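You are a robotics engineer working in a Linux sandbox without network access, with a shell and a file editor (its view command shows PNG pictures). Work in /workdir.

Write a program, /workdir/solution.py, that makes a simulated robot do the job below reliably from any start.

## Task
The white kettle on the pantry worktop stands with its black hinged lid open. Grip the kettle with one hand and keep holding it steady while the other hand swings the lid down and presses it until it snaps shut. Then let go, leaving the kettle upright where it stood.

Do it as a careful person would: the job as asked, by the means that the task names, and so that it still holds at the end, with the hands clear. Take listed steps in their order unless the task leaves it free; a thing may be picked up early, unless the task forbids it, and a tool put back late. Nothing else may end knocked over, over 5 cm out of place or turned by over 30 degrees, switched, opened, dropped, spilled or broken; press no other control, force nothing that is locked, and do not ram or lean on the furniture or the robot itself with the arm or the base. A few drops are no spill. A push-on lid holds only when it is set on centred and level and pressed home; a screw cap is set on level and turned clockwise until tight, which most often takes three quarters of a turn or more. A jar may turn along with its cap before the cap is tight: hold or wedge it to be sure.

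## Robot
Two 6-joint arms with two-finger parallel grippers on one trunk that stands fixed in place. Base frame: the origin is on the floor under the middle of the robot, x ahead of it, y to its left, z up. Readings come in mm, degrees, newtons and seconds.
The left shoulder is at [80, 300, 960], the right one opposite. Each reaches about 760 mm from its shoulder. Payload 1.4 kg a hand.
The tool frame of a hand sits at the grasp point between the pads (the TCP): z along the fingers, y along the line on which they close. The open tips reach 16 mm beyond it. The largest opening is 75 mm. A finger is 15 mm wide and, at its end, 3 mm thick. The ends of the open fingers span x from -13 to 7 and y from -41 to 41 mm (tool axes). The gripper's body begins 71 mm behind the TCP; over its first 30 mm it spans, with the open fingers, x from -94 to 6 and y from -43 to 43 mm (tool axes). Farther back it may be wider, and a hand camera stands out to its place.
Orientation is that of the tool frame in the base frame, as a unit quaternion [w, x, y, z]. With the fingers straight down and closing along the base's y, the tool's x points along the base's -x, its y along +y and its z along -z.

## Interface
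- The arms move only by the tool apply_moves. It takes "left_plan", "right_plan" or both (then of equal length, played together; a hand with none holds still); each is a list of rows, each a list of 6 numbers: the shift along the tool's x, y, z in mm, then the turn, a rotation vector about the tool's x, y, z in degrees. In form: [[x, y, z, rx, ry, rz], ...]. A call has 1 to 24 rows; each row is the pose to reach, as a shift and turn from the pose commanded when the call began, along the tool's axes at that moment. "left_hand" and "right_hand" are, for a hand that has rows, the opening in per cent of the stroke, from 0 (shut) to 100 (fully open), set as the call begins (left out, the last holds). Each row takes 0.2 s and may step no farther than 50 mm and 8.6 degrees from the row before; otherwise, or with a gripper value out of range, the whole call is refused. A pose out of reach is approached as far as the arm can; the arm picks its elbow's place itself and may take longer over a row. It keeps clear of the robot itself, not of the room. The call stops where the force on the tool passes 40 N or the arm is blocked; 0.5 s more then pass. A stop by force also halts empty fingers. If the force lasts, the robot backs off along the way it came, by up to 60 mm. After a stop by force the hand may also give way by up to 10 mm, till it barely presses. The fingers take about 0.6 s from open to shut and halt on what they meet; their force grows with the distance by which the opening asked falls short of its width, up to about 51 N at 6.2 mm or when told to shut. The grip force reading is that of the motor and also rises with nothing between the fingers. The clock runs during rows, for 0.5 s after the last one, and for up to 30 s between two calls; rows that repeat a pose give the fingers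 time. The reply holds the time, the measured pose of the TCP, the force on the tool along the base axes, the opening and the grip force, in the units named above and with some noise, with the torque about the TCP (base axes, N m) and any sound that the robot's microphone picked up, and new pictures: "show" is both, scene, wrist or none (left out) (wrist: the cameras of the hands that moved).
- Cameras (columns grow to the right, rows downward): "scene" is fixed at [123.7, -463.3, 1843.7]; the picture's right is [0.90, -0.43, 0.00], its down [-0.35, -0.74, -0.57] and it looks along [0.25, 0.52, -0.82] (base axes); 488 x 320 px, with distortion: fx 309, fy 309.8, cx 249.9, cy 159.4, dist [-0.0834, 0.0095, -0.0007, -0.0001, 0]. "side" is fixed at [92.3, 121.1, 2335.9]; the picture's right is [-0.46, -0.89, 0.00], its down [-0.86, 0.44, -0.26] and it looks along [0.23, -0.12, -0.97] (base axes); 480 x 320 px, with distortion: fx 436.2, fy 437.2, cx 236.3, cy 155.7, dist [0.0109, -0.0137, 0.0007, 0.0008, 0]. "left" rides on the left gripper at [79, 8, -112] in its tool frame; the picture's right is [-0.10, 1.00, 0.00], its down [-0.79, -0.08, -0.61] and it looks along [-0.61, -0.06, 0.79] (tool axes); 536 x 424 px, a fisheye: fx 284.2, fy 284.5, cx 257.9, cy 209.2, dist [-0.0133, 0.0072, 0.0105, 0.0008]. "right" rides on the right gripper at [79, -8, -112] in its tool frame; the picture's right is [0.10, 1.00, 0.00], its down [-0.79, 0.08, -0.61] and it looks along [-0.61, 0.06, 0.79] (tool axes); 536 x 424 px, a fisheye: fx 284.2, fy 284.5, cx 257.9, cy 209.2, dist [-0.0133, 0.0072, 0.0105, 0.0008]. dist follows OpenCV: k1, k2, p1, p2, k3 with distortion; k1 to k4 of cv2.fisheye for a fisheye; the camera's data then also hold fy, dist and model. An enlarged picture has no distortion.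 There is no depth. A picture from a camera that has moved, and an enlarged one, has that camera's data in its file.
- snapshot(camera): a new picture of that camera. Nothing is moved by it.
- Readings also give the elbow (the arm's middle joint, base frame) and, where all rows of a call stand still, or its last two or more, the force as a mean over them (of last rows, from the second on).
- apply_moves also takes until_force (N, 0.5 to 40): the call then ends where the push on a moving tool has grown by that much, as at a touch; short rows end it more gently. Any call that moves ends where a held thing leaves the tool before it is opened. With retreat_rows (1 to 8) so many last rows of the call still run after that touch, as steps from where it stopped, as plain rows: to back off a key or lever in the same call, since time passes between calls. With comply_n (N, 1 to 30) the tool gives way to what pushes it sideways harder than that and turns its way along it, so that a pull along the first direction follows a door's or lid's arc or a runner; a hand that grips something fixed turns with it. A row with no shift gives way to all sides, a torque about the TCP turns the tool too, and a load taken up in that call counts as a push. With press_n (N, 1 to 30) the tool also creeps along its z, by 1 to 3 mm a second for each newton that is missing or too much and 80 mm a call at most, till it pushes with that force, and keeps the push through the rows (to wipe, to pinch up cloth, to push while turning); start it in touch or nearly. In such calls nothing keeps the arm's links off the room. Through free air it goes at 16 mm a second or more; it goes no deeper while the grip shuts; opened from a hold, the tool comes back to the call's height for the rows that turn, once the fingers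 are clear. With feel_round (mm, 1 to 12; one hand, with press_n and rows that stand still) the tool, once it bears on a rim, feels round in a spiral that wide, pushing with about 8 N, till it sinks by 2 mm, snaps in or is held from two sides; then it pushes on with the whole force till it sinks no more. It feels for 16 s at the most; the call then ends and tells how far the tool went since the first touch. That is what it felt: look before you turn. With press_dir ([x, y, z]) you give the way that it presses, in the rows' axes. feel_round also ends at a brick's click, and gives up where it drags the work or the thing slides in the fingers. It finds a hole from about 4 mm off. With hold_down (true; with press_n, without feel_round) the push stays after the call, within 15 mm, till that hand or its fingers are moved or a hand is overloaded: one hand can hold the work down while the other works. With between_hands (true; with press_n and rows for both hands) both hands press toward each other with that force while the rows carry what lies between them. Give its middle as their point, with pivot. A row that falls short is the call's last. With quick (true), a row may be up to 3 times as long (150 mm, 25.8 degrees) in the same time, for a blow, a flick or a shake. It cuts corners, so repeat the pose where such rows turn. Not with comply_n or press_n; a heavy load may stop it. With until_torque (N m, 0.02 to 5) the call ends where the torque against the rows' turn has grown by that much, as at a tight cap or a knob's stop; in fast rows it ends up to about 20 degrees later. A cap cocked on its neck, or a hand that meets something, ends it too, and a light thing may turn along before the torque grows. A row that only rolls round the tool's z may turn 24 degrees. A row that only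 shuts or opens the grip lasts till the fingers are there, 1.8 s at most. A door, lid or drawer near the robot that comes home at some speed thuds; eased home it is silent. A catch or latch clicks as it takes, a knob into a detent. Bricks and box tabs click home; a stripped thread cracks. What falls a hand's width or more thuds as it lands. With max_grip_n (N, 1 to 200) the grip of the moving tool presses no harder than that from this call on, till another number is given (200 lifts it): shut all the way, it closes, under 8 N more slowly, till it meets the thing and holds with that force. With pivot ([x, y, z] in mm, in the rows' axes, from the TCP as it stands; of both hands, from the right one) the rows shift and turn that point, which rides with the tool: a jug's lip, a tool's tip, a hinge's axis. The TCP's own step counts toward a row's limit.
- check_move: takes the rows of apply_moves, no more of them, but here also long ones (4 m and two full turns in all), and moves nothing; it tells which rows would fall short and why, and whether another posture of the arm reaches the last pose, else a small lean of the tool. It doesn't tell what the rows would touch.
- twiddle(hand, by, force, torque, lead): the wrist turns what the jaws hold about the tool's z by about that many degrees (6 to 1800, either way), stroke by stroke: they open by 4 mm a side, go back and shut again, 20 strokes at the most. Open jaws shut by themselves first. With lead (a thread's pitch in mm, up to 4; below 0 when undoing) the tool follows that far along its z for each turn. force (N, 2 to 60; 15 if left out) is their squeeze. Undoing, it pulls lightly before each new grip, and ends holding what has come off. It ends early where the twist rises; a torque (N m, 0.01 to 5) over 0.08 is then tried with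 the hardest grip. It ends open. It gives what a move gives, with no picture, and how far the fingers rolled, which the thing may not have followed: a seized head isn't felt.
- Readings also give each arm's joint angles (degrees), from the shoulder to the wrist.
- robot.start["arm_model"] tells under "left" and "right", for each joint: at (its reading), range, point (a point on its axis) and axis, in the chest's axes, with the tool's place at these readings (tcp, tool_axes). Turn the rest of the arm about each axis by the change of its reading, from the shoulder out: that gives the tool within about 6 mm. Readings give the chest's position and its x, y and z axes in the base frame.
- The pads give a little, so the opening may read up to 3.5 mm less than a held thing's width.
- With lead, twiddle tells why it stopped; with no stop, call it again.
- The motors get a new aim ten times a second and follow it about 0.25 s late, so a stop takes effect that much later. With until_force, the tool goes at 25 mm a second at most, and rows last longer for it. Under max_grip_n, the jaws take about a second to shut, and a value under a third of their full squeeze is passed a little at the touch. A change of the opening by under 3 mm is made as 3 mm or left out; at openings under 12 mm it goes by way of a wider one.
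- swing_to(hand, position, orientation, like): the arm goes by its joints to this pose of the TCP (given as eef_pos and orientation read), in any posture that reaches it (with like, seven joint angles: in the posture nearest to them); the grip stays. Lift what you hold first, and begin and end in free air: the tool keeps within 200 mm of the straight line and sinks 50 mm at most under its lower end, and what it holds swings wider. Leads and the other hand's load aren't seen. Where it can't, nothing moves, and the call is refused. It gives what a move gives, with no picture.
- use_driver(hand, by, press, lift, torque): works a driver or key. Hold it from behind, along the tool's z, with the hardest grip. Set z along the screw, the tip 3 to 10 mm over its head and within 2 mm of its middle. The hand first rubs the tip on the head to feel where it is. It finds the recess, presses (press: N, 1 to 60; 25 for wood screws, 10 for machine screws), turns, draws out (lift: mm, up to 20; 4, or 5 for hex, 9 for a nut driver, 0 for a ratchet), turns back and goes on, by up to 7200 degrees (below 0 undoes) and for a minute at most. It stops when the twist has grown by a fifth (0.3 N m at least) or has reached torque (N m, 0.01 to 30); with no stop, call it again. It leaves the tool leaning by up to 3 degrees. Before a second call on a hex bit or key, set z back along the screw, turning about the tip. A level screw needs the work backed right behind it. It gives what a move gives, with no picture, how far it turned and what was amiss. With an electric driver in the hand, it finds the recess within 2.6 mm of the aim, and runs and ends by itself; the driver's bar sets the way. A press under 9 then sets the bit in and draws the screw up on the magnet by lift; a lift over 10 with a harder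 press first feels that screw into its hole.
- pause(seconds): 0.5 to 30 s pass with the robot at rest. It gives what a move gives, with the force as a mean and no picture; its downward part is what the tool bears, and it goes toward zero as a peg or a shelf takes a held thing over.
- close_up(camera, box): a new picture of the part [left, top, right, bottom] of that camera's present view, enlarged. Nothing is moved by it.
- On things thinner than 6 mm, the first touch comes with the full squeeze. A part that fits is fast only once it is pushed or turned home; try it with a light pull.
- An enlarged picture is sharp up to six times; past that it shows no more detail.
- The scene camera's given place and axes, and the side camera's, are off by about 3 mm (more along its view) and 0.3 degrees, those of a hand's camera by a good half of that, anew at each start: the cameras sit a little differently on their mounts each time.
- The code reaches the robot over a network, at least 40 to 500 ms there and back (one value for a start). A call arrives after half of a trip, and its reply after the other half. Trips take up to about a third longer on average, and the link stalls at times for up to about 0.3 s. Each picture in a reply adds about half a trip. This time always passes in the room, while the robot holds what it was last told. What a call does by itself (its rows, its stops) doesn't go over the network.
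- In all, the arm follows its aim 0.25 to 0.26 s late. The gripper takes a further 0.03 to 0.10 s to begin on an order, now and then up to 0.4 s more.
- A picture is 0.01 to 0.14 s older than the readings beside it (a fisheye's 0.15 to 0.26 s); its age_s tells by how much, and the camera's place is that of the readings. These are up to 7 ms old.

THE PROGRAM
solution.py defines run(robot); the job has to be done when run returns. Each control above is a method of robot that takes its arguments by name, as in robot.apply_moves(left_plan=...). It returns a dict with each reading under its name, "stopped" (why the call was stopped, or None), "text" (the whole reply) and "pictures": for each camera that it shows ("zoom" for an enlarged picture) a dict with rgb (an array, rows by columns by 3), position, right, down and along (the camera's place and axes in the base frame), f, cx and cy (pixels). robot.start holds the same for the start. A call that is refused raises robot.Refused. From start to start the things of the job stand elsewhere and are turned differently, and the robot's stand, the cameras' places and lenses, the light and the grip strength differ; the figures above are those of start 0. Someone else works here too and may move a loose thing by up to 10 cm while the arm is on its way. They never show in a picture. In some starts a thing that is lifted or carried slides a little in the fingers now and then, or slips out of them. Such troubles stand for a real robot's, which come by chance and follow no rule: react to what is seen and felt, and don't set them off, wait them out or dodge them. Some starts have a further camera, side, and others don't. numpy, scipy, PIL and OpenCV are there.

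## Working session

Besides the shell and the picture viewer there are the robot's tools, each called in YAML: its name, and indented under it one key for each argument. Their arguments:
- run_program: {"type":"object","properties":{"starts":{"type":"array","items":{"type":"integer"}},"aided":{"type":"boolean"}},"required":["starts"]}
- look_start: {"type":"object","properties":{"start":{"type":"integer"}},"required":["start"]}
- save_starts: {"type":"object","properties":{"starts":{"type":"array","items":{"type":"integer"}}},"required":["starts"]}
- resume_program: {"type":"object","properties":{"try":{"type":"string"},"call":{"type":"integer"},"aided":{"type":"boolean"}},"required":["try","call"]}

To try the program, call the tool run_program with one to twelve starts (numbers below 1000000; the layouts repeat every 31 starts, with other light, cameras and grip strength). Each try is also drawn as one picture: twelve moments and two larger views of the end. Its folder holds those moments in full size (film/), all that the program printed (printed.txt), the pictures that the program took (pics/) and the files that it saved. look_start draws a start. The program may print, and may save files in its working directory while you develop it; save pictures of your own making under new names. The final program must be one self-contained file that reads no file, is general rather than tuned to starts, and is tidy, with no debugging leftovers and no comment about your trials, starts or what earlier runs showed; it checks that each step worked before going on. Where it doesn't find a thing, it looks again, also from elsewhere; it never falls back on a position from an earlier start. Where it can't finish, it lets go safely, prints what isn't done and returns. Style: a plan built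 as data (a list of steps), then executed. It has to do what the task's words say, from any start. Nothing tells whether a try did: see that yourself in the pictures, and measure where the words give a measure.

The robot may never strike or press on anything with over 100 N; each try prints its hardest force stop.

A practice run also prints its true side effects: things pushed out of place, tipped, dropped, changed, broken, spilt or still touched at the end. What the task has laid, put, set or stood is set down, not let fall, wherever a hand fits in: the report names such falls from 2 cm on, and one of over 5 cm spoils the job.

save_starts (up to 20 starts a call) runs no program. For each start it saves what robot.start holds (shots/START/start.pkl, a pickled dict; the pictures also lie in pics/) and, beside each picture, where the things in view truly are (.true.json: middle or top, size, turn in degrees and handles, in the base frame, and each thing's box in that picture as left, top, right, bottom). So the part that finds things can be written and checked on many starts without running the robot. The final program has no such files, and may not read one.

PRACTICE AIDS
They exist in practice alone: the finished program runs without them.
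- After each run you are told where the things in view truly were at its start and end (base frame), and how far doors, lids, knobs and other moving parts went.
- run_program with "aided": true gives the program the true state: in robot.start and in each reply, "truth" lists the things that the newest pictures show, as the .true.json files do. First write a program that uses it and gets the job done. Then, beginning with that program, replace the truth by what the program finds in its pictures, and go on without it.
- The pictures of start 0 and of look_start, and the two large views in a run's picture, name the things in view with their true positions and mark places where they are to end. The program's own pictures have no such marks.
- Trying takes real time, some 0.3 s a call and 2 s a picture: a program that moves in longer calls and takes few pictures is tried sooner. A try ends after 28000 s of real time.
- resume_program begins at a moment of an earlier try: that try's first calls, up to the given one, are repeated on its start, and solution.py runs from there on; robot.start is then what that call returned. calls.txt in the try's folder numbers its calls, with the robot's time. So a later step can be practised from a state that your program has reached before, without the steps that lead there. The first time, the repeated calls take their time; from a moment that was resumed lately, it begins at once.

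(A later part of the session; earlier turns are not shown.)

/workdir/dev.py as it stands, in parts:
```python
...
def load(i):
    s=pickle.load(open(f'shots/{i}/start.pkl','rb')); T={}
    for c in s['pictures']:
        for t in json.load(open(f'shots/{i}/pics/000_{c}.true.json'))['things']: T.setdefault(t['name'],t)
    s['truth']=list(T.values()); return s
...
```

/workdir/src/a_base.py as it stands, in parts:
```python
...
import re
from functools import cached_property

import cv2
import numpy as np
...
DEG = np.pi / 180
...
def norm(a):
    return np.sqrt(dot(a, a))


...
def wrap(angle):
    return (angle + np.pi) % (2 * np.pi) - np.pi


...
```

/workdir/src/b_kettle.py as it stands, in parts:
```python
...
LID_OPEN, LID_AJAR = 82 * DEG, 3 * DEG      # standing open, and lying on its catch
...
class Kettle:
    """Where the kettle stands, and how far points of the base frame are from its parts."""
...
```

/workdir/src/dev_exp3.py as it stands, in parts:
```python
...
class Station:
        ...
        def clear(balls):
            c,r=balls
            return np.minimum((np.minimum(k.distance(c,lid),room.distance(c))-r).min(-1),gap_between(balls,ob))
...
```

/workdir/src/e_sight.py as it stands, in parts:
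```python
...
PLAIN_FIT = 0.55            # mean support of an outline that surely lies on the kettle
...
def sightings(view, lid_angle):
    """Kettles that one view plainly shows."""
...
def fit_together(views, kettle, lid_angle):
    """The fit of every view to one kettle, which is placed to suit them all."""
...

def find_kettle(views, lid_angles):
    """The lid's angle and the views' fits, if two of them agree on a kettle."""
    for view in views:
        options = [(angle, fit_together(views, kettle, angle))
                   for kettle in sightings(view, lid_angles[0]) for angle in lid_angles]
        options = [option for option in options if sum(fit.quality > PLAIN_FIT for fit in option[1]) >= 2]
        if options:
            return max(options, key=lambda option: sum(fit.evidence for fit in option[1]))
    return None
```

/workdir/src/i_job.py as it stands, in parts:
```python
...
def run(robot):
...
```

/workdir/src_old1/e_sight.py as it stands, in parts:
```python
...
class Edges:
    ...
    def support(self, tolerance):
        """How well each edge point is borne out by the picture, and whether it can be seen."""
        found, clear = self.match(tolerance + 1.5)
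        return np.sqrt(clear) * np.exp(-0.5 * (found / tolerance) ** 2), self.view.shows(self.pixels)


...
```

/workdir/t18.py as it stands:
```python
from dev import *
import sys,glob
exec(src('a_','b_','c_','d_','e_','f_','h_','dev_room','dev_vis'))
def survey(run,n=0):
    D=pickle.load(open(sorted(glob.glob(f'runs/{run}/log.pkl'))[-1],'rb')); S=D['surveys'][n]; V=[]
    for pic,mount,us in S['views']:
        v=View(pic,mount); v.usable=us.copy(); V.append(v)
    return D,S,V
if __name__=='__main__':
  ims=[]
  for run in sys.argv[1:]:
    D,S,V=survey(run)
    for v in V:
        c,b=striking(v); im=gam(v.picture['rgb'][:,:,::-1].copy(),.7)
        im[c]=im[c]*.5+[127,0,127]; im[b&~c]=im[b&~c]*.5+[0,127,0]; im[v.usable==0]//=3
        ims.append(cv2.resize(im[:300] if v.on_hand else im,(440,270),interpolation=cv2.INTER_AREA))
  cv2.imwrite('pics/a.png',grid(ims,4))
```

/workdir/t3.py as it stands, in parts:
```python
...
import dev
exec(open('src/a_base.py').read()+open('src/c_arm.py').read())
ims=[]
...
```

View /workdir/runs/016_start59/film.png

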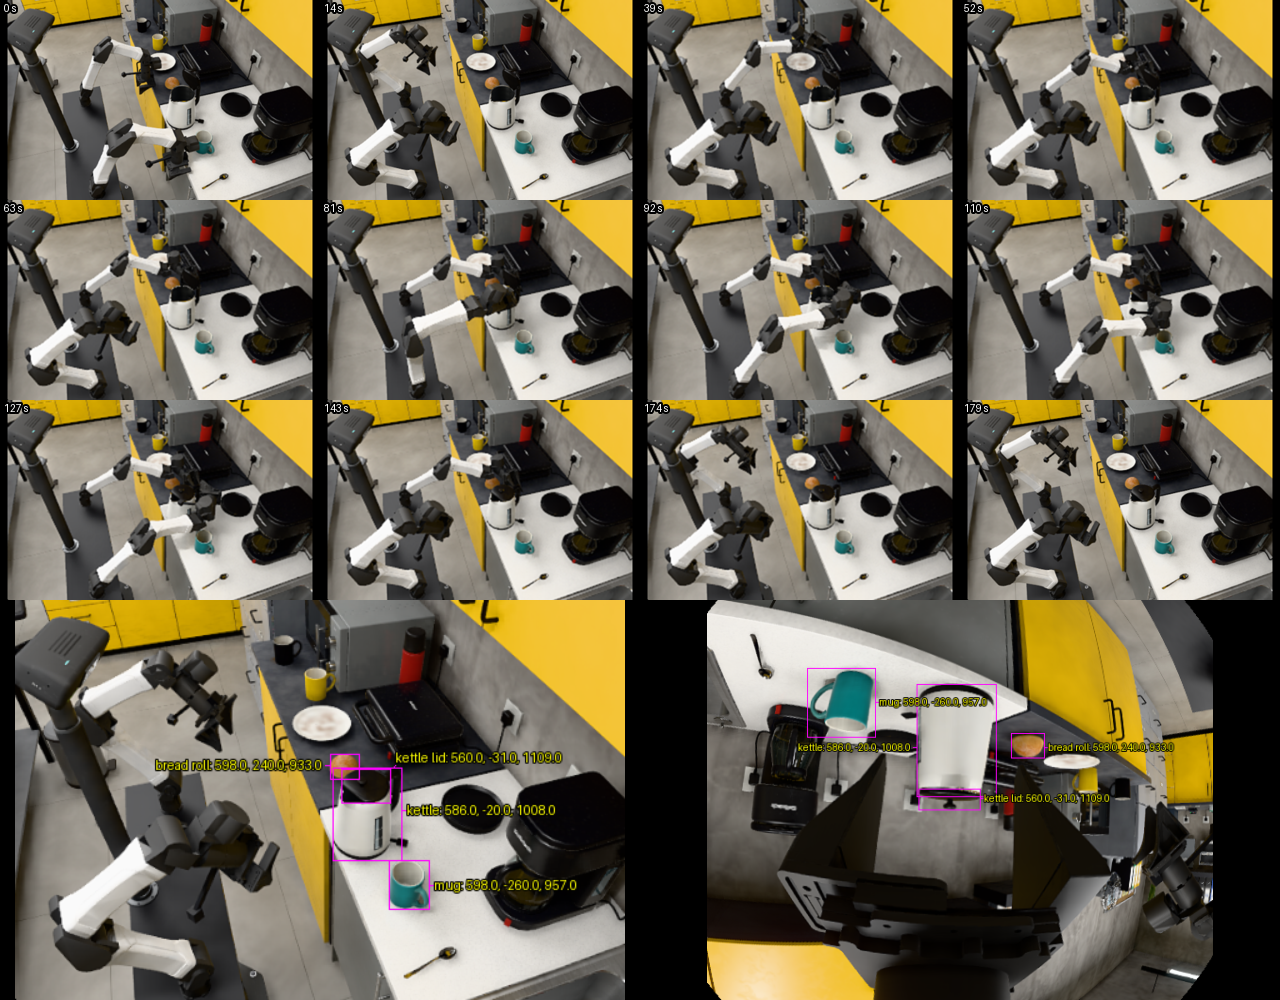

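run_program:
  starts: [3133,3135,3136,3140,3141,3142,3143,3144,3145,3146,3147]

```text
start 3133: the program ran to its end; ended at 163 s after 72 calls; force stops 0; side effects: none; picture: runs/017_start3133/film.png
truly, at the start (base frame, mm): kettle middle [546.0, -8.0, 1008.0], turned -79.0 degrees; kettle lid middle [550.0, -29.0, 1166.0], turned to 81.9 degrees (shut 0.0, open 82.0); bread roll middle [448.0, 290.0, 933.0]; teaspoon middle [428.0, -380.0, 917.0], turned 10.0 degrees; side plate middle [448.0, 530.0, 920.0], turned 0.0 degrees; sandwich press switch middle [597.0, 290.0, 938.0], turned to -7.0 degrees (shut -7.0, open 7.0); mug middle [448.0, -210.0, 957.0], turned -72.0 degrees; kettle switch middle [455.0, -49.0, 932.0], turned to -0.0 degrees (shut 0.0, open 14.0); sandwich press plate middle [711.0, 400.0, 1003.0], turned to -0.0 degrees (shut 0.0, open 100.0); coffee machine switch middle [643.0, -348.0, 928.0], turned to -7.0 degrees (shut -7.0, open 7.0); sandwich press middle [734.0, 400.0, 944.0], turned -90.0 degrees
truly, at the end (base frame, mm): kettle middle [547.0, -9.0, 1008.0], turned -78.0 degrees; kettle lid middle [542.0, 19.0, 1109.0], turned to -0.0 degrees (shut 0.0, open 82.0); mug middle [448.0, -210.0, 957.0], turned -72.0 degrees; bread roll middle [448.0, 290.0, 933.0]; teaspoon middle [428.0, -380.0, 917.0], turned 10.0 degrees; kettle switch middle [458.0, -52.0, 932.0], turned to 0.0 degrees (shut 0.0, open 14.0); sandwich press switch middle [597.0, 290.0, 938.0], turned to -7.0 degrees (shut -7.0, open 7.0); side plate middle [448.0, 530.0, 920.0], turned 0.0 degrees
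truly, parts that move: kettle lid turns from 0 (shut) to 82 (open) degrees: 81.9 at the start, -0 to 81.9 on the way, -0 at the end; sandwich press switch turns from -7 (shut) to 7 (open) degrees: -7 at the start, -7 to -7 on the way, -7 at the end; kettle switch turns from 0 (shut) to 14 (open) degrees: -0 at the start, -0 to -0 on the way, 0 at the end; sandwich press plate turns from 0 (shut) to 100 (open) degrees: -0 at the start, -0 to -0 on the way, -0 at the end; coffee machine switch turns from -7 (shut) to 7 (open) degrees: -7 at the start, -7 to -7 on the way, -7 at the end; coffee machine lid turns from 0 (shut) to 100 (open) degrees: -0 at the start, -0 to -0 on the way, -0 at the end
The lid is shut and the hands are clear.
calls 72 press [14] secs 487

start 3135: the program ran to its end; ended at 159 s after 69 calls; force stops 0; side effects: none; picture: runs/017_start3135/film.png
truly, at the start (base frame, mm): kettle middle [571.0, 19.0, 1008.0], turned 174.0 degrees; kettle lid middle [549.0, 21.0, 1166.0], turned to 81.9 degrees (shut 0.0, open 82.0); mug middle [598.0, -260.0, 957.0], turned -72.0 degrees; bread roll middle [598.0, 240.0, 933.0]; teaspoon middle [578.0, -430.0, 917.0], turned 10.0 degrees; kettle switch middle [556.0, 118.0, 932.0], turned to -0.0 degrees (shut 0.0, open 14.0); side plate middle [598.0, 480.0, 920.0], turned 0.0 degrees; coffee machine switch middle [793.0, -398.0, 928.0], turned to -7.0 degrees (shut -7.0, open 7.0); pantry unit cupboard door middle [527.0, -178.0, 515.0], turned to 0.0 degrees (shut 0.0, open 94.0); snack cupboard second door middle [507.0, 380.0, 480.0], turned to 0.0 degrees (shut 0.0, open 92.0); mug middle [651.0, 670.0, 957.0], turned 0.0 degrees
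truly, at the end (base frame, mm): kettle middle [571.0, 20.0, 1008.0], turned 174.0 degrees; kettle lid middle [598.0, 16.0, 1109.0], turned to -0.0 degrees (shut 0.0, open 82.0); kettle switch middle [557.0, 118.0, 932.0], turned to 0.0 degrees (shut 0.0, open 14.0); mug middle [598.0, -260.0, 957.0], turned -72.0 degrees; bread roll middle [598.0, 240.0, 933.0]
truly, parts that move: kettle lid turns from 0 (shut) to 82 (open) degrees: 81.9 at the start, -0 to 81.9 on the way, -0 at the end; kettle switch turns from 0 (shut) to 14 (open) degrees: -0 at the start, -0 to -0 on the way, 0 at the end; coffee machine switch turns from -7 (shut) to 7 (open) degrees: -7 at the start, -7 to -7 on the way, -7 at the end; pantry unit cupboard door turns from 0 (shut) to 94 (open) degrees: 0 at the start, 0 to 0 on the way, 0 at the end; snack cupboard second door turns from 0 (shut) to 92 (open) degrees: 0 at the start, 0 to 0 on the way, 0 at the end; sandwich press switch turns from -7 (shut) to 7 (open) degrees: -7 at the start, -7 to -7 on the way, -7 at the end; coffee machine lid turns from 0 (shut) to 100 (open) degrees: -0 at the start, -0 to -0 on the way, -0 at the end
The lid is shut and the hands are clear.
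calls 69 press [14] secs 472

start 3136: the program ran to its end; ended at 147 s after 63 calls; force stops 0; side effects: none; picture: runs/017_start3136/film.png
truly, at the start (base frame, mm): kettle middle [536.0, 65.0, 1008.0], turned -153.0 degrees; kettle lid middle [517.0, 55.0, 1166.0], turned to 81.9 degrees (shut 0.0, open 82.0); kettle switch middle [471.0, 140.0, 932.0], turned to -0.0 degrees (shut 0.0, open 14.0); bread roll middle [548.0, 290.0, 933.0]; teaspoon middle [528.0, -380.0, 917.0], turned 10.0 degrees; mug middle [548.0, -210.0, 957.0], turned -72.0 degrees; side plate middle [548.0, 530.0, 920.0], turned 0.0 degrees; sandwich press switch middle [697.0, 290.0, 938.0], turned to -7.0 degrees (shut -7.0, open 7.0); pantry unit cupboard door middle [477.0, -128.0, 515.0], turned to 0.0 degrees (shut 0.0, open 94.0)
truly, at the end (base frame, mm): kettle middle [536.0, 65.0, 1008.0], turned -153.0 degrees; kettle lid middle [561.0, 77.0, 1109.0], turned to -0.0 degrees (shut 0.0, open 82.0); kettle switch middle [471.0, 140.0, 932.0], turned to 0.0 degrees (shut 0.0, open 14.0); mug middle [548.0, -210.0, 957.0], turned -72.0 degrees; bread roll middle [548.0, 290.0, 933.0]; teaspoon middle [528.0, -380.0, 917.0], turned 10.0 degrees
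truly, parts that move: kettle lid turns from 0 (shut) to 82 (open) degrees: 81.9 at the start, -0 to 81.9 on the way, -0 at the end; kettle switch turns from 0 (shut) to 14 (open) degrees: -0 at the start, -0 to -0 on the way, 0 at the end; sandwich press switch turns from -7 (shut) to 7 (open) degrees: -7 at the start, -7 to -7 on the way, -7 at the end; pantry unit cupboard door turns from 0 (shut) to 94 (open) degrees: 0 at the start, 0 to 0 on the way, 0 at the end; sandwich press plate turns from 0 (shut) to 100 (open) degrees: -0 at the start, -0 to -0 on the way, -0 at the end
The lid is shut and the hands are clear.
calls 63 press [14] secs 449

start 3140: the program ran to its end; ended at 152 s after 66 calls; force stops 0; side effects: none; picture: runs/017_start3140/film.png
truly, at the start (base frame, mm): kettle middle [437.0, -69.0, 1008.0], turned -119.0 degrees; kettle lid middle [427.0, -88.0, 1166.0], turned to 81.9 degrees (shut 0.0, open 82.0); bread roll middle [448.0, 190.0, 933.0]; side plate middle [448.0, 430.0, 920.0], turned 0.0 degrees; teaspoon middle [428.0, -480.0, 917.0], turned 10.0 degrees; mug middle [448.0, -310.0, 957.0], turned -72.0 degrees; sandwich press switch middle [597.0, 190.0, 938.0], turned to -7.0 degrees (shut -7.0, open 7.0); kettle switch middle [341.0, -43.0, 932.0], turned to -0.0 degrees (shut 0.0, open 14.0); mug middle [501.0, 620.0, 957.0], turned 0.0 degrees; sandwich press plate middle [711.0, 300.0, 1003.0], turned to -0.0 degrees (shut 0.0, open 100.0); coffee machine switch middle [643.0, -448.0, 928.0], turned to -7.0 degrees (shut -7.0, open 7.0); microwave timer dial middle [548.0, 647.0, 1007.0], turned to -0.0 degrees (shut 0.0, open 300.0); microwave power dial middle [548.0, 647.0, 1104.0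], turned to 180.0 degrees (shut 0.0, open 180.0); sandwich press middle [734.0, 300.0, 944.0], turned -90.0 degrees
truly, at the end (base frame, mm): kettle middle [436.0, -68.0, 1008.0], turned -119.0 degrees; kettle lid middle [451.0, -44.0, 1109.0], turned to -0.0 degrees (shut 0.0, open 82.0); mug middle [448.0, -310.0, 957.0], turned -72.0 degrees; bread roll middle [448.0, 190.0, 933.0]; kettle switch middle [340.0, -42.0, 932.0], turned to 0.0 degrees (shut 0.0, open 14.0); side plate middle [448.0, 430.0, 920.0], turned 0.0 degrees; teaspoon middle [428.0, -480.0, 917.0], turned 10.0 degrees; sandwich press switch middle [597.0, 190.0, 938.0], turned to -7.0 degrees (shut -7.0, open 7.0)
truly, parts that move: kettle lid turns from 0 (shut) to 82 (open) degrees: 81.9 at the start, -0 to 81.9 on the way, -0 at the end; sandwich press switch turns from -7 (shut) to 7 (open) degrees: -7 at the start, -7 to -7 on the way, -7 at the end; kettle switch turns from 0 (shut) to 14 (open) degrees: -0 at the start, -0 to -0 on the way, 0 at the end; sandwich press plate turns from 0 (shut) to 100 (open) degrees: -0 at the start, -0 to -0 on the way, -0 at the end; coffee machine switch turns from -7 (shut) to 7 (open) degrees: -7 at the start, -7 to -7 on the way, -7 at the end; microwave timer dial turns from 0 (shut) to 300 (open) degrees: -0 at the start, -0 to -0 on the way, -0 at the end; microwave power dial turns from 0 (shut) to 180 (open) degrees: 180 at the start, 180 to 180 on the way, 180 at the end
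The lid is shut and the hands are clear.
calls 66 press [14] secs 494

start 3141: the program ran to its end; ended at 136 s after 66 calls; force stops 0; side effects: none; picture: runs/017_start3141/film.png
truly, at the start (base frame, mm): kettle middle [562.0, -53.0, 1008.0], turned -133.0 degrees; kettle lid middle [548.0, -69.0, 1166.0], turned to 81.9 degrees (shut 0.0, open 82.0); mug middle [548.0, -310.0, 957.0], turned -72.0 degrees; bread roll middle [548.0, 190.0, 933.0]; side plate middle [548.0, 430.0, 920.0], turned 0.0 degrees; teaspoon middle [528.0, -480.0, 917.0], turned 10.0 degrees; kettle switch middle [476.0, -4.0, 932.0], turned to -0.0 degrees (shut 0.0, open 14.0); pantry unit cupboard door middle [477.0, -228.0, 515.0], turned to 0.0 degrees (shut 0.0, open 94.0); mug middle [601.0, 620.0, 957.0], turned 0.0 degrees; snack cupboard second door middle [457.0, 330.0, 480.0], turned to 0.0 degrees (shut 0.0, open 92.0)
truly, at the end (base frame, mm): kettle middle [563.0, -53.0, 1008.0], turned -133.0 degrees; kettle lid middle [582.0, -33.0, 1109.0], turned to -0.0 degrees (shut 0.0, open 82.0); mug middle [548.0, -310.0, 957.0], turned -72.0 degrees; bread roll middle [548.0, 190.0, 933.0]; kettle switch middle [476.0, -5.0, 932.0], turned to 0.0 degrees (shut 0.0, open 14.0); side plate middle [548.0, 430.0, 920.0], turned 0.0 degrees
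truly, parts that move: kettle lid turns from 0 (shut) to 82 (open) degrees: 81.9 at the start, -0 to 81.9 on the way, -0 at the end; kettle switch turns from 0 (shut) to 14 (open) degrees: -0 at the start, -0 to -0 on the way, 0 at the end; pantry unit cupboard door turns from 0 (shut) to 94 (open) degrees: 0 at the start, 0 to 0 on the way, 0 at the end; snack cupboard second door turns from 0 (shut) to 92 (open) degrees: 0 at the start, 0 to 0 on the way, 0 at the end; coffee machine switch turns from -7 (shut) to 7 (open) degrees: -7 at the start, -7 to -7 on the way, -7 at the end; sandwich press switch turns from -7 (shut) to 7 (open) degrees: -7 at the start, -7 to -7 on the way, -7 at the end; sandwich press plate turns from 0 (shut) to 100 (open) degrees: -0 at the start, -0 to -0 on the way, -0 at the end
The lid is shut and the hands are clear.
calls 66 press [14] secs 421

start 3142: the program ran to its end; ended at 159 s after 65 calls; force stops 0; side effects: none; picture: runs/017_start3142/film.png
truly, at the start (base frame, mm): kettle middle [516.0, -20.0, 1008.0], turned -109.0 degrees; kettle lid middle [509.0, -40.0, 1166.0], turned to 81.9 degrees (shut 0.0, open 82.0); mug middle [498.0, -260.0, 957.0], turned -72.0 degrees; bread roll middle [498.0, 240.0, 933.0]; teaspoon middle [478.0, -430.0, 917.0], turned 10.0 degrees; side plate middle [498.0, 480.0, 920.0], turned 0.0 degrees; kettle switch middle [417.0, -11.0, 932.0], turned to -0.0 degrees (shut 0.0, open 14.0); sandwich press switch middle [647.0, 240.0, 938.0], turned to -7.0 degrees (shut -7.0, open 7.0); coffee machine switch middle [693.0, -398.0, 928.0], turned to -7.0 degrees (shut -7.0, open 7.0); pantry unit cupboard door middle [427.0, -178.0, 515.0], turned to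 0.0 degrees (shut 0.0, open 94.0); snack cupboard second door middle [407.0, 380.0, 480.0], turned to 0.0 degrees (shut 0.0, open 92.0); mug middle [551.0, 670.0, 957.0], turned 0.0 degrees
truly, at the end (base frame, mm): kettle middle [516.0, -20.0, 1008.0], turned -109.0 degrees; kettle lid middle [526.0, 7.0, 1109.0], turned to -0.0 degrees (shut 0.0, open 82.0); mug middle [498.0, -260.0, 957.0], turned -72.0 degrees; bread roll middle [498.0, 240.0, 933.0]; kettle switch middle [417.0, -11.0, 932.0], turned to 0.0 degrees (shut 0.0, open 14.0); teaspoon middle [478.0, -430.0, 917.0], turned 10.0 degrees; side plate middle [498.0, 480.0, 920.0], turned 0.0 degrees
truly, parts that move: kettle lid turns from 0 (shut) to 82 (open) degrees: 81.9 at the start, -0 to 81.9 on the way, -0 at the end; kettle switch turns from 0 (shut) to 14 (open) degrees: -0 at the start, -0 to -0 on the way, 0 at the end; sandwich press switch turns from -7 (shut) to 7 (open) degrees: -7 at the start, -7 to -7 on the way, -7 at the end; coffee machine switch turns from -7 (shut) to 7 (open) degrees: -7 at the start, -7 to -7 on the way, -7 at the end; pantry unit cupboard door turns from 0 (shut) to 94 (open) degrees: 0 at the start, 0 to 0 on the way, 0 at the end; snack cupboard second door turns from 0 (shut) to 92 (open) degrees: 0 at the start, 0 to 0 on the way, 0 at the end; coffee machine lid turns from 0 (shut) to 100 (open) degrees: -0 at the start, -0 to -0 on the way, -0 at the end; sandwich press plate turns from 0 (shut) to 100 (open) degrees: -0 at the start, -0 to -0 on the way, -0 at the end
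The lid is shut and the hands are clear.
calls 65 press [14] secs 533

start 3143: the program ran to its end; ended at 159 s after 63 calls; force stops 0; side effects: none; picture: runs/017_start3143/film.png
truly, at the start (base frame, mm): kettle middle [471.0, 20.0, 1008.0], turned -94.0 degrees; kettle lid middle [470.0, -2.0, 1166.0], turned to 81.9 degrees (shut 0.0, open 82.0); mug middle [498.0, -260.0, 957.0], turned -72.0 degrees; bread roll middle [498.0, 240.0, 933.0]; teaspoon middle [478.0, -430.0, 917.0], turned 10.0 degrees; side plate middle [498.0, 480.0, 920.0], turned 0.0 degrees; kettle switch middle [373.0, 2.0, 932.0], turned to -0.0 degrees (shut 0.0, open 14.0); sandwich press switch middle [647.0, 240.0, 938.0], turned to -7.0 degrees (shut -7.0, open 7.0); coffee machine switch middle [693.0, -398.0, 928.0], turned to -7.0 degrees (shut -7.0, open 7.0); pantry unit cupboard door middle [427.0, -178.0, 515.0], turned to 0.0 degrees (shut 0.0, open 94.0); snack cupboard second door middle [407.0, 380.0, 480.0], turned to 0.0 degrees (shut 0.0, open 92.0); mug middle [551.0, 670.0, 957.0], turned 0.0 degrees
truly, at the end (base frame, mm): kettle middle [471.0, 20.0, 1008.0], turned -93.0 degrees; kettle lid middle [473.0, 47.0, 1109.0], turned to -0.0 degrees (shut 0.0, open 82.0); bread roll middle [498.0, 240.0, 933.0]; mug middle [498.0, -260.0, 957.0], turned -72.0 degrees; kettle switch middle [373.0, 1.0, 932.0], turned to 0.0 degrees (shut 0.0, open 14.0); teaspoon middle [478.0, -430.0, 917.0], turned 10.0 degrees; side plate middle [498.0, 480.0, 920.0], turned 0.0 degrees; sandwich press switch middle [647.0, 240.0, 938.0], turned to -7.0 degrees (shut -7.0, open 7.0)
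truly, parts that move: kettle lid turns from 0 (shut) to 82 (open) degrees: 81.9 at the start, -0 to 81.9 on the way, -0 at the end; kettle switch turns from 0 (shut) to 14 (open) degrees: -0 at the start, -0 to -0 on the way, 0 at the end; sandwich press switch turns from -7 (shut) to 7 (open) degrees: -7 at the start, -7 to -7 on the way, -7 at the end; coffee machine switch turns from -7 (shut) to 7 (open) degrees: -7 at the start, -7 to -7 on the way, -7 at the end; pantry unit cupboard door turns from 0 (shut) to 94 (open) degrees: 0 at the start, 0 to 0 on the way, 0 at the end; snack cupboard second door turns from 0 (shut) to 92 (open) degrees: 0 at the start, 0 to 0 on the way, 0 at the end; sandwich press plate turns from 0 (shut) to 100 (open) degrees: -0 at the start, -0 to -0 on the way, -0 at the end
The lid is shut and the hands are clear.
calls 63 press [14] secs 536

start 3144: the program ran to its end; ended at 150 s after 72 calls; force stops 0; side effects: none; picture: runs/017_start3144/film.png
truly, at the start (base frame, mm): kettle middle [528.0, -36.0, 1008.0], turned 98.0 degrees; kettle lid middle [524.0, -14.0, 1166.0], turned to 81.9 degrees (shut 0.0, open 82.0); mug middle [498.0, -260.0, 957.0], turned -72.0 degrees; bread roll middle [498.0, 240.0, 933.0]; teaspoon middle [478.0, -430.0, 917.0], turned 10.0 degrees; side plate middle [498.0, 480.0, 920.0], turned 0.0 degrees; sandwich press switch middle [647.0, 240.0, 938.0], turned to -7.0 degrees (shut -7.0, open 7.0); coffee machine switch middle [693.0, -398.0, 928.0], turned to -7.0 degrees (shut -7.0, open 7.0); pantry unit cupboard door middle [427.0, -178.0, 515.0], turned to 0.0 degrees (shut 0.0, open 94.0); snack cupboard second door middle [407.0, 380.0, 480.0],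 turned to 0.0 degrees (shut 0.0, open 92.0); kettle switch middle [620.0, 1.0, 932.0], turned to -0.0 degrees (shut 0.0, open 14.0); mug middle [551.0, 670.0, 957.0], turned 0.0 degrees
truly, at the end (base frame, mm): kettle middle [527.0, -36.0, 1008.0], turned 98.0 degrees; kettle lid middle [531.0, -64.0, 1109.0], turned to -0.0 degrees (shut 0.0, open 82.0); mug middle [498.0, -260.0, 957.0], turned -72.0 degrees; bread roll middle [498.0, 240.0, 933.0]; teaspoon middle [478.0, -430.0, 917.0], turned 10.0 degrees; side plate middle [498.0, 480.0, 920.0], turned 0.0 degrees
truly, parts that move: kettle lid turns from 0 (shut) to 82 (open) degrees: 81.9 at the start, -0 to 81.9 on the way, -0 at the end; sandwich press switch turns from -7 (shut) to 7 (open) degrees: -7 at the start, -7 to -7 on the way, -7 at the end; coffee machine switch turns from -7 (shut) to 7 (open) degrees: -7 at the start, -7 to -7 on the way, -7 at the end; pantry unit cupboard door turns from 0 (shut) to 94 (open) degrees: 0 at the start, 0 to 0 on the way, 0 at the end; snack cupboard second door turns from 0 (shut) to 92 (open) degrees: 0 at the start, 0 to 0 on the way, 0 at the end; kettle switch turns from 0 (shut) to 14 (open) degrees: -0 at the start, -0 to -0 on the way, 0 at the end; sandwich press plate turns from 0 (shut) to 100 (open) degrees: -0 at the start, -0 to -0 on the way, -0 at the end; coffee machine lid turns from 0 (shut) to 100 (open) degrees: -0 at the start, -0 to -0 on the way, -0 at the end
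The lid is shut and the hands are clear.
calls 72 press [14] secs 461

start 3145: the program ran to its end; ended at 144 s after 64 calls; force stops 0; side effects: none; picture: runs/017_start3145/film.png
truly, at the start (base frame, mm): kettle middle [531.0, 20.0, 1008.0], turned 172.0 degrees; kettle lid middle [509.0, 22.0, 1166.0], turned to 81.9 degrees (shut 0.0, open 82.0); bread roll middle [548.0, 290.0, 933.0]; teaspoon middle [528.0, -380.0, 917.0], turned 10.0 degrees; mug middle [548.0, -210.0, 957.0], turned -72.0 degrees; kettle switch middle [521.0, 119.0, 932.0], turned to -0.0 degrees (shut 0.0, open 14.0); side plate middle [548.0, 530.0, 920.0], turned 0.0 degrees; sandwich press switch middle [697.0, 290.0, 938.0], turned to -7.0 degrees (shut -7.0, open 7.0); pantry unit cupboard door middle [477.0, -128.0, 515.0], turned to 0.0 degrees (shut 0.0, open 94.0)
truly, at the end (base frame, mm): kettle middle [531.0, 20.0, 1008.0], turned 172.0 degrees; kettle lid middle [559.0, 15.0, 1109.0], turned to -0.0 degrees (shut 0.0, open 82.0); mug middle [548.0, -210.0, 957.0], turned -72.0 degrees; kettle switch middle [521.0, 119.0, 932.0], turned to 0.0 degrees (shut 0.0, open 14.0); bread roll middle [548.0, 290.0, 933.0]; teaspoon middle [528.0, -380.0, 917.0], turned 10.0 degrees
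truly, parts that move: kettle lid turns from 0 (shut) to 82 (open) degrees: 81.9 at the start, -0 to 81.9 on the way, -0 at the end; kettle switch turns from 0 (shut) to 14 (open) degrees: -0 at the start, -0 to -0 on the way, 0 at the end; sandwich press switch turns from -7 (shut) to 7 (open) degrees: -7 at the start, -7 to -7 on the way, -7 at the end; pantry unit cupboard door turns from 0 (shut) to 94 (open) degrees: 0 at the start, 0 to 0 on the way, 0 at the end; coffee machine lid turns from 0 (shut) to 100 (open) degrees: -0 at the start, -0 to -0 on the way, -0 at the end
The lid is shut and the hands are clear.
calls 64 press [14] secs 454

start 3146: the program ran to its end; ended at 159 s after 65 calls; force stops 0; side effects: none; picture: runs/017_start3146/film.png
truly, at the start (base frame, mm): kettle middle [504.0, 8.0, 1008.0], turned 90.0 degrees; kettle lid middle [503.0, 30.0, 1166.0], turned to 81.9 degrees (shut 0.0, open 82.0); mug middle [498.0, -260.0, 957.0], turned -72.0 degrees; bread roll middle [498.0, 240.0, 933.0]; teaspoon middle [478.0, -430.0, 917.0], turned 10.0 degrees; side plate middle [498.0, 480.0, 920.0], turned 0.0 degrees; coffee machine switch middle [693.0, -398.0, 928.0], turned to -7.0 degrees (shut -7.0, open 7.0); kettle switch middle [601.0, 32.0, 932.0], turned to -0.0 degrees (shut 0.0, open 14.0); pantry unit cupboard door middle [427.0, -178.0, 515.0], turned to 0.0 degrees (shut 0.0, open 94.0); snack cupboard second door middle [407.0, 380.0, 480.0], turned to 0.0 degrees (shut 0.0, open 92.0); mug middle [551.0, 670.0, 957.0], turned 0.0 degrees
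truly, at the end (base frame, mm): kettle middle [505.0, 9.0, 1008.0], turned 89.0 degrees; kettle lid middle [503.0, -19.0, 1109.0], turned to -0.0 degrees (shut 0.0, open 82.0); mug middle [498.0, -260.0, 957.0], turned -72.0 degrees; bread roll middle [498.0, 240.0, 933.0]; teaspoon middle [478.0, -430.0, 917.0], turned 10.0 degrees; side plate middle [498.0, 480.0, 920.0], turned 0.0 degrees; sandwich press switch middle [647.0, 240.0, 938.0], turned to -7.0 degrees (shut -7.0, open 7.0)
truly, parts that move: kettle lid turns from 0 (shut) to 82 (open) degrees: 81.9 at the start, -0 to 81.9 on the way, -0 at the end; coffee machine switch turns from -7 (shut) to 7 (open) degrees: -7 at the start, -7 to -7 on the way, -7 at the end; kettle switch turns from 0 (shut) to 14 (open) degrees: -0 at the start, -0 to -0 on the way, 0 at the end; pantry unit cupboard door turns from 0 (shut) to 94 (open) degrees: 0 at the start, 0 to 0 on the way, 0 at the end; snack cupboard second door turns from 0 (shut) to 92 (open) degrees: 0 at the start, 0 to 0 on the way, 0 at the end; sandwich press switch turns from -7 (shut) to 7 (open) degrees: -7 at the start, -7 to -7 on the way, -7 at the end; sandwich press plate turns from 0 (shut) to 100 (open) degrees: -0 at the start, -0 to -0 on the way, -0 at the end
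The lid is shut and the hands are clear.
calls 65 press [14, 21] secs 502

start 3147: the program ran to its end; ended at 129 s after 61 calls; force stops 0; side effects: none; picture: runs/017_start3147/film.png
truly, at the start (base frame, mm): kettle middle [516.0, -32.0, 1008.0], turned 166.0 degrees; kettle lid middle [495.0, -28.0, 1166.0], turned to 81.9 degrees (shut 0.0, open 82.0); mug middle [498.0, -310.0, 957.0], turned -72.0 degrees; bread roll middle [498.0, 190.0, 933.0]; side plate middle [498.0, 430.0, 920.0], turned 0.0 degrees; teaspoon middle [478.0, -480.0, 917.0], turned 10.0 degrees; kettle switch middle [516.0, 67.0, 932.0], turned to -0.0 degrees (shut 0.0, open 14.0); pantry unit cupboard door middle [427.0, -228.0, 515.0], turned to 0.0 degrees (shut 0.0, open 94.0); mug middle [551.0, 620.0, 957.0], turned 0.0 degrees; coffee machine switch middle [693.0, -448.0, 928.0], turned to -7.0 degrees (shut -7.0, open 7.0); snack cupboard second door middle [407.0, 330.0, 480.0], turned to 0.0 degrees (shut 0.0, open 92.0)
truly, at the end (base frame, mm): kettle middle [516.0, -33.0, 1008.0], turned 167.0 degrees; kettle lid middle [543.0, -40.0, 1109.0], turned to -0.0 degrees (shut 0.0, open 82.0); mug middle [498.0, -310.0, 957.0], turned -72.0 degrees; bread roll middle [498.0, 190.0, 933.0]; kettle switch middle [515.0, 66.0, 932.0], turned to 0.0 degrees (shut 0.0, open 14.0); side plate middle [498.0, 430.0, 920.0], turned 0.0 degrees; teaspoon middle [478.0, -480.0, 917.0], turned 10.0 degrees
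truly, parts that move: kettle lid turns from 0 (shut) to 82 (open) degrees: 81.9 at the start, -0 to 81.9 on the way, -0 at the end; kettle switch turns from 0 (shut) to 14 (open) degrees: -0 at the start, -0 to -0 on the way, 0 at the end; pantry unit cupboard door turns from 0 (shut) to 94 (open) degrees: 0 at the start, 0 to 0 on the way, 0 at the end; coffee machine switch turns from -7 (shut) to 7 (open) degrees: -7 at the start, -7 to -7 on the way, -7 at the end; snack cupboard second door turns from 0 (shut) to 92 (open) degrees: 0 at the start, 0 to 0 on the way, 0 at the end; sandwich press switch turns from -7 (shut) to 7 (open) degrees: -7 at the start, -7 to -7 on the way, -7 at the end; coffee machine lid turns from 0 (shut) to 100 (open) degrees: -0 at the start, -0 to -0 on the way, -0 at the end; sandwich press plate turns from 0 (shut) to 100 (open) degrees: -0 at the start, -0 to -0 on the way, -0 at the end
The lid is shut and the hands are clear.
calls 61 press [14] secs 416
```

```bash
cd /workdir && cat > t23.py <<'E'
import sys,glob,re,pickle,numpy as np
for f in sorted(sum([glob.glob(f'runs/{p}*/notes.txt') for p in sys.argv[1:]],[])):
    t=open(f).read(); run=f.split('/')[1]
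    finds=re.findall(r'find \d+ (.*)',t); q=[re.findall(r'\((0\.\d+), \d+\)',x) for x in finds]
    plans=[float(x) for x in re.findall(r'plan \w+ ([\d.]+)',t)]
    def sect(a,b): return t[t.index(a):t.index(b)] if a in t and b in t else ''
    def looks(s): return [(float(a),int(b)) for a,b in re.findall(r'look.* q([\d.]+)/\d+ e(-?\d+)',s)]
    h=looks(sect('reach_handle','grip_handle')); c=looks(sect('reach_lid','swing_lid')); s=looks(sect('swing_lid','press_lid'))
    w=[(float(a),int(b)) for a,b in re.findall(r'watch.* q([\d.]+)/(\d+)',t)]
    mn=lambda L:f'{min(x[0] for x in L):.2f}/{min(x[1] for x in L)}' if L else '-'
    print(run[4:].replace('start',''),'c',round(min(plans)) if plans else '-','find','|'.join(' '.join(y[2:] for y in x) for x in q),'watch',mn(w),'hold',mn(h),'close',mn(c),'swing',[e for _,e in s],re.findall(r'grip ([\d.]+) ([\d.]+)',t)[:1],'TROUBLE'*('TROUBLE' in t),'reach'*('out of reach' in t))
E
python3 t23.py 016 017 | tr -d "'"
```

```text
31 c 20 find 8 84 74 78|73 77 77 74 watch 0.77/162 hold 0.68/66 close 0.65/33 swing [53, 34, 24] [(21.7, 28.3)]  
32 c 4 find 78 82 74 77|76 82 69 7 watch 0.77/211 hold 0.66/86 close 0.70/49 swing [71, 30, 37] [(22.4, 30.3)]  
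34 c 1 find 76 79 84 77|72 81 74 68 watch 0.76/238 hold 0.76/127 close 0.63/53 swing [31, 12, 14] [(22.6, 30.1)]  
37 c 5 find 77 84 8 74|72 84 77 72 watch 0.77/222 hold 0.64/83 close 0.44/17 swing [56, 25, 25] [(22.4, 28.8)]  
38 c 1 find 73 69 47 8|72 68 44 82 watch 0.69/157 hold 0.65/88 close 0.67/69 swing [68, 22, 31] [(21.8, 29.7)]  
39 c 12 find 64 89 78 78|65 83 72 75 watch 0.61/158 hold 0.68/67 close 0.54/23 swing [36, 20, 8] [(22.4, 26.7)]  
48 c 9 find 7 91 71 75|62 89 65 69 watch 0.71/170 hold 0.70/63 close 0.62/32 swing [46, 22, 13] [(22.4, 26.3)]  
52 c 14 find 71 82 74 73|67 78 75 73 watch 0.81/165 hold 0.63/57 close 0.67/51 swing [39, 23, 21] [(22.1, 28.1)]  
55 c 6 find 84 79 72 76|62 64 39 44 watch 0.75/152 hold 0.69/94 close 0.47/22 swing [37, 15, 4] [(22.8, 27.9)]  
59 c 41 find 73 82 73 8|67 81 73 77 watch 0.81/192 hold 0.62/45 close 0.42/16 swing [68, 44, 46] [(26.2, 27.7)]  
3133 c 1 find 82 77 78 77|76 79 78 69 watch 0.80/238 hold 0.56/78 close 0.69/53 swing [75, 29, 32] [(22.3, 30.4)]  
3135 c 1 find 64 8 69 74|65 79 71 67 watch 0.79/179 hold 0.67/92 close 0.61/55 swing [36, 20, 9] [(21.9, 28.3)]  
3136 c 1 find 75 8 72 78|73 8 74 72 watch 0.74/251 hold 0.68/105 close 0.64/58 swing [46, 29, 19] [(22.4, 27.6)]  
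3140 c 1 find 82 73 75 79|75 73 67 73 watch 0.79/184 hold 0.73/121 close 0.54/38 swing [62, 31, 44] [(22.1, 27.9)]  
3141 c 1 find 7 84 8 81|58 66 46 44 watch 0.70/204 hold 0.71/107 close 0.57/34 swing [21, 6, 8] [(22.3, 29.3)]  
3142 c 1 find 76 79 39 73|75 79 42 69 watch 0.78/204 hold 0.66/96 close 0.67/51 swing [69, 33, 33] [(23.0, 26.0)]  
3143 c 1 find 77 76 74 73|75 78 76 67 watch 0.77/216 hold 0.68/108 close 0.66/58 swing [87, 57, 70] [(22.4, 27.6)]  
3144 c 1 find 68 78 66 8|72 71 59 7 watch 0.79/190 hold 0.66/96 close 0.74/57 swing [82, 46, 48] [(21.8, 29.2)]  
3145 c 1 find 74 84 77 78|69 82 72 72 watch 0.82/199 hold 0.64/82 close 0.65/64 swing [52, 12, 22] [(22.3, 29.7)]  
3146 c 1 find 72 74 62 79|67 72 62 72 watch 0.72/184 hold 0.69/94 close 0.67/40 swing [70, 37, 36] [(22.0, 25.9)]  
3147 c 1 find 69 84 72 77|68 83 69 7 watch 0.84/204 hold 0.74/119 close 0.66/60 swing [57, 20, 25] [(22.4, 31.4)]  
```

```bash
cd /workdir && grep -h find runs/016_start55/notes.txt runs/017_start3141/notes.txt runs/017_start3142/notes.txt runs/016_start38/notes.txt | cut -c1-140; for f in runs/01[67]*/notes.txt; do grep -h find $f | sed -E 's/.*\]\), (-?[0-9]+),.*/\1/' | tr '\n' '/'; echo -n ' '; done; echo; cat t18.py | head -8 >/dev/null; python3 - <<'E'
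import pickle
D=pickle.load(open('/workdir/runs/017_start3141/log.pkl','rb'))
print(D['start'].keys()); 
print([ (l['name'],round(l['r']['t'])) for l in D['log'] if 't' in l['r']][:70])
E
```

```text
   find 8 (82, array([552.,  18., 909.]), 73, [(0.84, 212), (0.79, 172), (0.72, 171), (0.76, 137)])
   find 72 (0, array([555.,  20., 909.]), 8, [(0.62, 172), (0.64, 176), (0.39, 193), (0.44, 100)])
   find 8 (82, array([585., -30., 908.]), -134, [(0.7, 206), (0.84, 235), (0.8, 228), (0.81, 163)])
   find 66 (0, array([585., -28., 910.]), -17, [(0.58, 144), (0.66, 229), (0.46, 173), (0.44, 135)])
   find 8 (82, array([527.,  11., 908.]), -109, [(0.76, 202), (0.79, 231), (0.39, 49), (0.73, 140)])
   find 65 (0, array([527.,  12., 909.]), -109, [(0.75, 236), (0.79, 221), (0.42, 40), (0.69, 114)])
   find 8 (82, array([455., -47., 910.]), 79, [(0.73, 213), (0.69, 156), (0.47, 158), (0.8, 137)])
   find 68 (0, array([454., -45., 911.]), 79, [(0.72, 181), (0.68, 165), (0.44, 159), (0.82, 105)])
0/1/ -87/-86/ -134/-133/ -70/-68/ 79/79/ -11/-10/ -12/-10/ 53/52/ 73/8/ 25/24/ -79/-78/ 175/174/ -154/-154/ -119/-119/ -134/-17/ -109/-109/ -94/-93/ 98/97/ 171/171/ 90/88/ 166/166/ 
dict_keys(['stopped', 'text', 't', 'left_eef_pos', 'left_orientation', 'left_ft_force', 'left_ft_torque', 'left_opening', 'left_finger_force', 'left_joint angles', 'left_elbow', 'right_eef_pos', 'right_orientation', 'right_ft_force', 'right_ft_torque', 'right_opening', 'right_finger_force', 'right_joint angles', 'right_elbow', 'chest position', 'chest axes', 'pictures', 'arm_model'])
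[('apply_moves', 2), ('apply_moves', 5), ('apply_moves', 9), ('apply_moves', 13), ('apply_moves', 27), ('apply_moves', 33), ('apply_moves', 37), ('apply_moves', 43), ('apply_moves', 46), ('apply_moves', 48), ('apply_moves', 50), ('apply_moves', 51), ('apply_moves', 54), ('apply_moves', 56), ('apply_moves', 59), ('apply_moves', 60), ('apply_moves', 62), ('apply_moves', 66), ('apply_moves', 71), ('apply_moves', 75), ('apply_moves', 79), ('apply_moves', 85), ('apply_moves', 88), ('apply_moves', 89), ('apply_moves', 91), ('apply_moves', 93), ('apply_moves', 96), ('apply_moves', 97), ('apply_moves', 103), ('apply_moves', 104), ('apply_moves', 106), ('apply_moves', 109), ('apply_moves', 112), ('apply_moves', 115), ('apply_moves', 117), ('apply_moves', 119), ('apply_moves', 122), ('apply_moves', 125), ('apply_moves', 128), ('apply_moves', 132), ('apply_moves', 134), ('apply_moves', 135)]
```

```bash
cd /workdir && export OMP_NUM_THREADS=1 OPENBLAS_NUM_THREADS=1 && grep -h "reply" runs/01[67]*/notes.txt | sed -E 's/reply [0-9]+//' | sort | uniq -c; python3 - <<'E'
p='src/e_sight.py'; s=open(p).read()
a=s.index("def find_kettle")
s=s[:a]+'''def alike(a, b):
    return norm(a.position - b.position) < 20 and abs(wrap(a.yaw - b.yaw)) < 10 * DEG


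def find_kettle(views, lid_angles):
    """The lid's angle and the views' fits, if two of them agree on a kettle."""
    options = []
    for view, angle in product(views, lid_angles):
        for kettle in sightings(view, angle):
            if not any(angle == known and alike(kettle, fits[0].kettle) for known, fits in options):
                fits = fit_together(views, kettle, angle)
                if sum(fit.quality > PLAIN_FIT for fit in fits) >= 2:
                    options.append((angle, fits))
    return max(options, key=lambda option: sum(fit.evidence for fit in option[1]), default=None)
'''
open(p,'w').write(s)
p='src/a_base.py'; s=open(p).read()
s=s.replace("from functools import cached_property\n","from functools import cached_property\nfrom itertools import product\n")
open(p,'w').write(s)
E
cat > t24.py <<'E'
# offline find_kettle on logged surveys: t24.py nviews runs...
from t18 import *
import time,t18
n=int(sys.argv[1])
_ft=t18.fit_together; ALL=[]
def ft(v,k,a):
    f=_ft(v,k,a); ALL.append((a,f)); return f
t18.fit_together=ft
for run in sorted(sum([glob.glob(f'runs/{p}*') for p in sys.argv[2:]],[])):
    run=run.split('/')[1]; out=run[9:]
    for i in (0,-1):
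        D,S,V=survey(run,i); k0=Kettle(*D['surveys'][0]['k']); ALL.clear(); t=time.process_time()
        r=find_kettle(V[:n],(LID_OPEN,LID_AJAR))
        if r is None: out+=' | NONE'; continue
        k=r[1][0].kettle; ev=sum(f.evidence for f in r[1])
        other=max([sum(x.evidence for x in f) for a,f in ALL if a!=r[0] or not alike(f[0].kettle,k)],default=0)
        bad=(r[0]==LID_OPEN)!=(i==0) or not alike(k,k0)
        out+=f' | {r[0]/DEG:.0f} d{norm(k.position-k0.position):.0f} y{wrap(k.yaw-k0.yaw)/DEG:.0f} e{ev:.0f}/{other:.0f} t{time.process_time()-t:.0f}'+' BAD'*int(bad)
    print(out,flush=True)
E
(python3 t24.py 3 016 > o1.txt 2>&1 &  python3 t24.py 3 017 > o2.txt 2>&1; wait); cat o1.txt o2.txt
```

```text
     21     {'heard': 'click'} None
31 | 82 d3 y-0 e323/243 t13 | 3 d6 y1 e256/242 t15
32 | 82 d5 y-0 e342/258 t16 | 3 d7 y-0 e278/247 t15
34 | 82 d2 y-0 e375/298 t17 | 3 d1 y0 e306/282 t18
37 | 82 d4 y0 e355/258 t17 | 3 d7 y2 e279/237 t13
38 | 82 d1 y-0 e197/133 t14 | 3 d1 y0 e173/139 t15
39 | 82 d3 y-0 e313/224 t15 | 3 d7 y0 e248/224 t14
48 | 82 d4 y-0 e310/235 t15 | 3 d9 y2 e239/201 t14
52 | 82 d2 y-1 e258/195 t13 | 3 d2 y-2 e203/174 t12
55 | 82 d1 y0 e291/195 t13 | 3 d3 y-2 e207/172 t18
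59 | 82 d6 y1 e271/188 t14 | 3 d8 y-0 e223/207 t14
3133 | 82 d2 y0 e341/241 t13 | 3 d2 y1 e282/242 t13
3135 | 82 d6 y0 e265/202 t17 | 3 d7 y-1 e215/184 t14
3136 | 82 d4 y-0 e301/229 t16 | 3 d4 y0 e251/233 t16
3140 | 82 d0 y-0 e327/243 t16 | 3 d3 y-0 e275/258 t17
3141 | 82 d1 y-0 e348/251 t17 | 3 d2 y0 e279/257 t20
3142 | 82 d3 y-0 e228/203 t17 | 3 d5 y1 e225/194 t17
3143 | 82 d3 y0 e310/259 t18 | 3 d4 y1 e283/223 t17
3144 | 82 d2 y-0 e246/189 t16 | 3 d1 y-1 e191/177 t14
3145 | 82 d5 y-0 e344/243 t16 | 3 d5 y-0 e255/240 t17
3146 | 82 d1 y-0 e249/170 t17 | 3 d1 y-2 e194/164 t15
3147 | 82 d3 y-0 e292/213 t17 | 3 d5 y0 e228/215 t18
```

```bash
cd /workdir && export OMP_NUM_THREADS=1 OPENBLAS_NUM_THREADS=1 && cat > t25.py <<'E'
from t18 import *
rows={0:[],-1:[],'swing':[]}
for run in sorted(glob.glob('runs/01[67]*')):
    run=run.split('/')[1]
    for i in (0,-1):
        D,S,V=survey(run,i); k=Kettle(*D['surveys'][0]['k'])
        F=[fit_together(V[:3],k,a) for a in (LID_OPEN,0.)]
        if i: F=F[::-1]
        rows[i].append([[sum(f.support.sum() for f in x),sum(f.count for f in x)] for x in F])
    L=[l for l in D['looks'] if l['tag']=='swing_lid']
    rows['swing'].append([[l['q']*(l['n']+10),l['n']] for l in (L[0],L[2])])
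for key,R in rows.items():
    R=np.array(R)
    for o in (.3,.4,.5,.6):
        m=np.sort((R[:,0,0]-o*R[:,0,1])-(R[:,1,0]-o*R[:,1,1])); print(key,o,m[:4].round(),np.median(m).round())
E
python3 t25.py
```

```text
0 0.3 [23. 57. 58. 58.] 74.0
0 0.4 [22. 49. 54. 54.] 69.0
0 0.5 [21. 42. 48. 50.] 65.0
0 0.6 [21. 35. 42. 45.] 61.0
-1 0.3 [25. 31. 31. 35.] 48.0
-1 0.4 [32. 35. 38. 40.] 53.0
-1 0.5 [38. 39. 41. 43.] 57.0
-1 0.6 [41. 43. 45. 46.] 63.0
swing 0.3 [13. 17. 17. 18.] 30.0
swing 0.4 [14. 15. 15. 17.] 30.0
swing 0.5 [11. 12. 16. 17.] 29.0
swing 0.6 [ 7. 10. 15. 18.] 27.0
```

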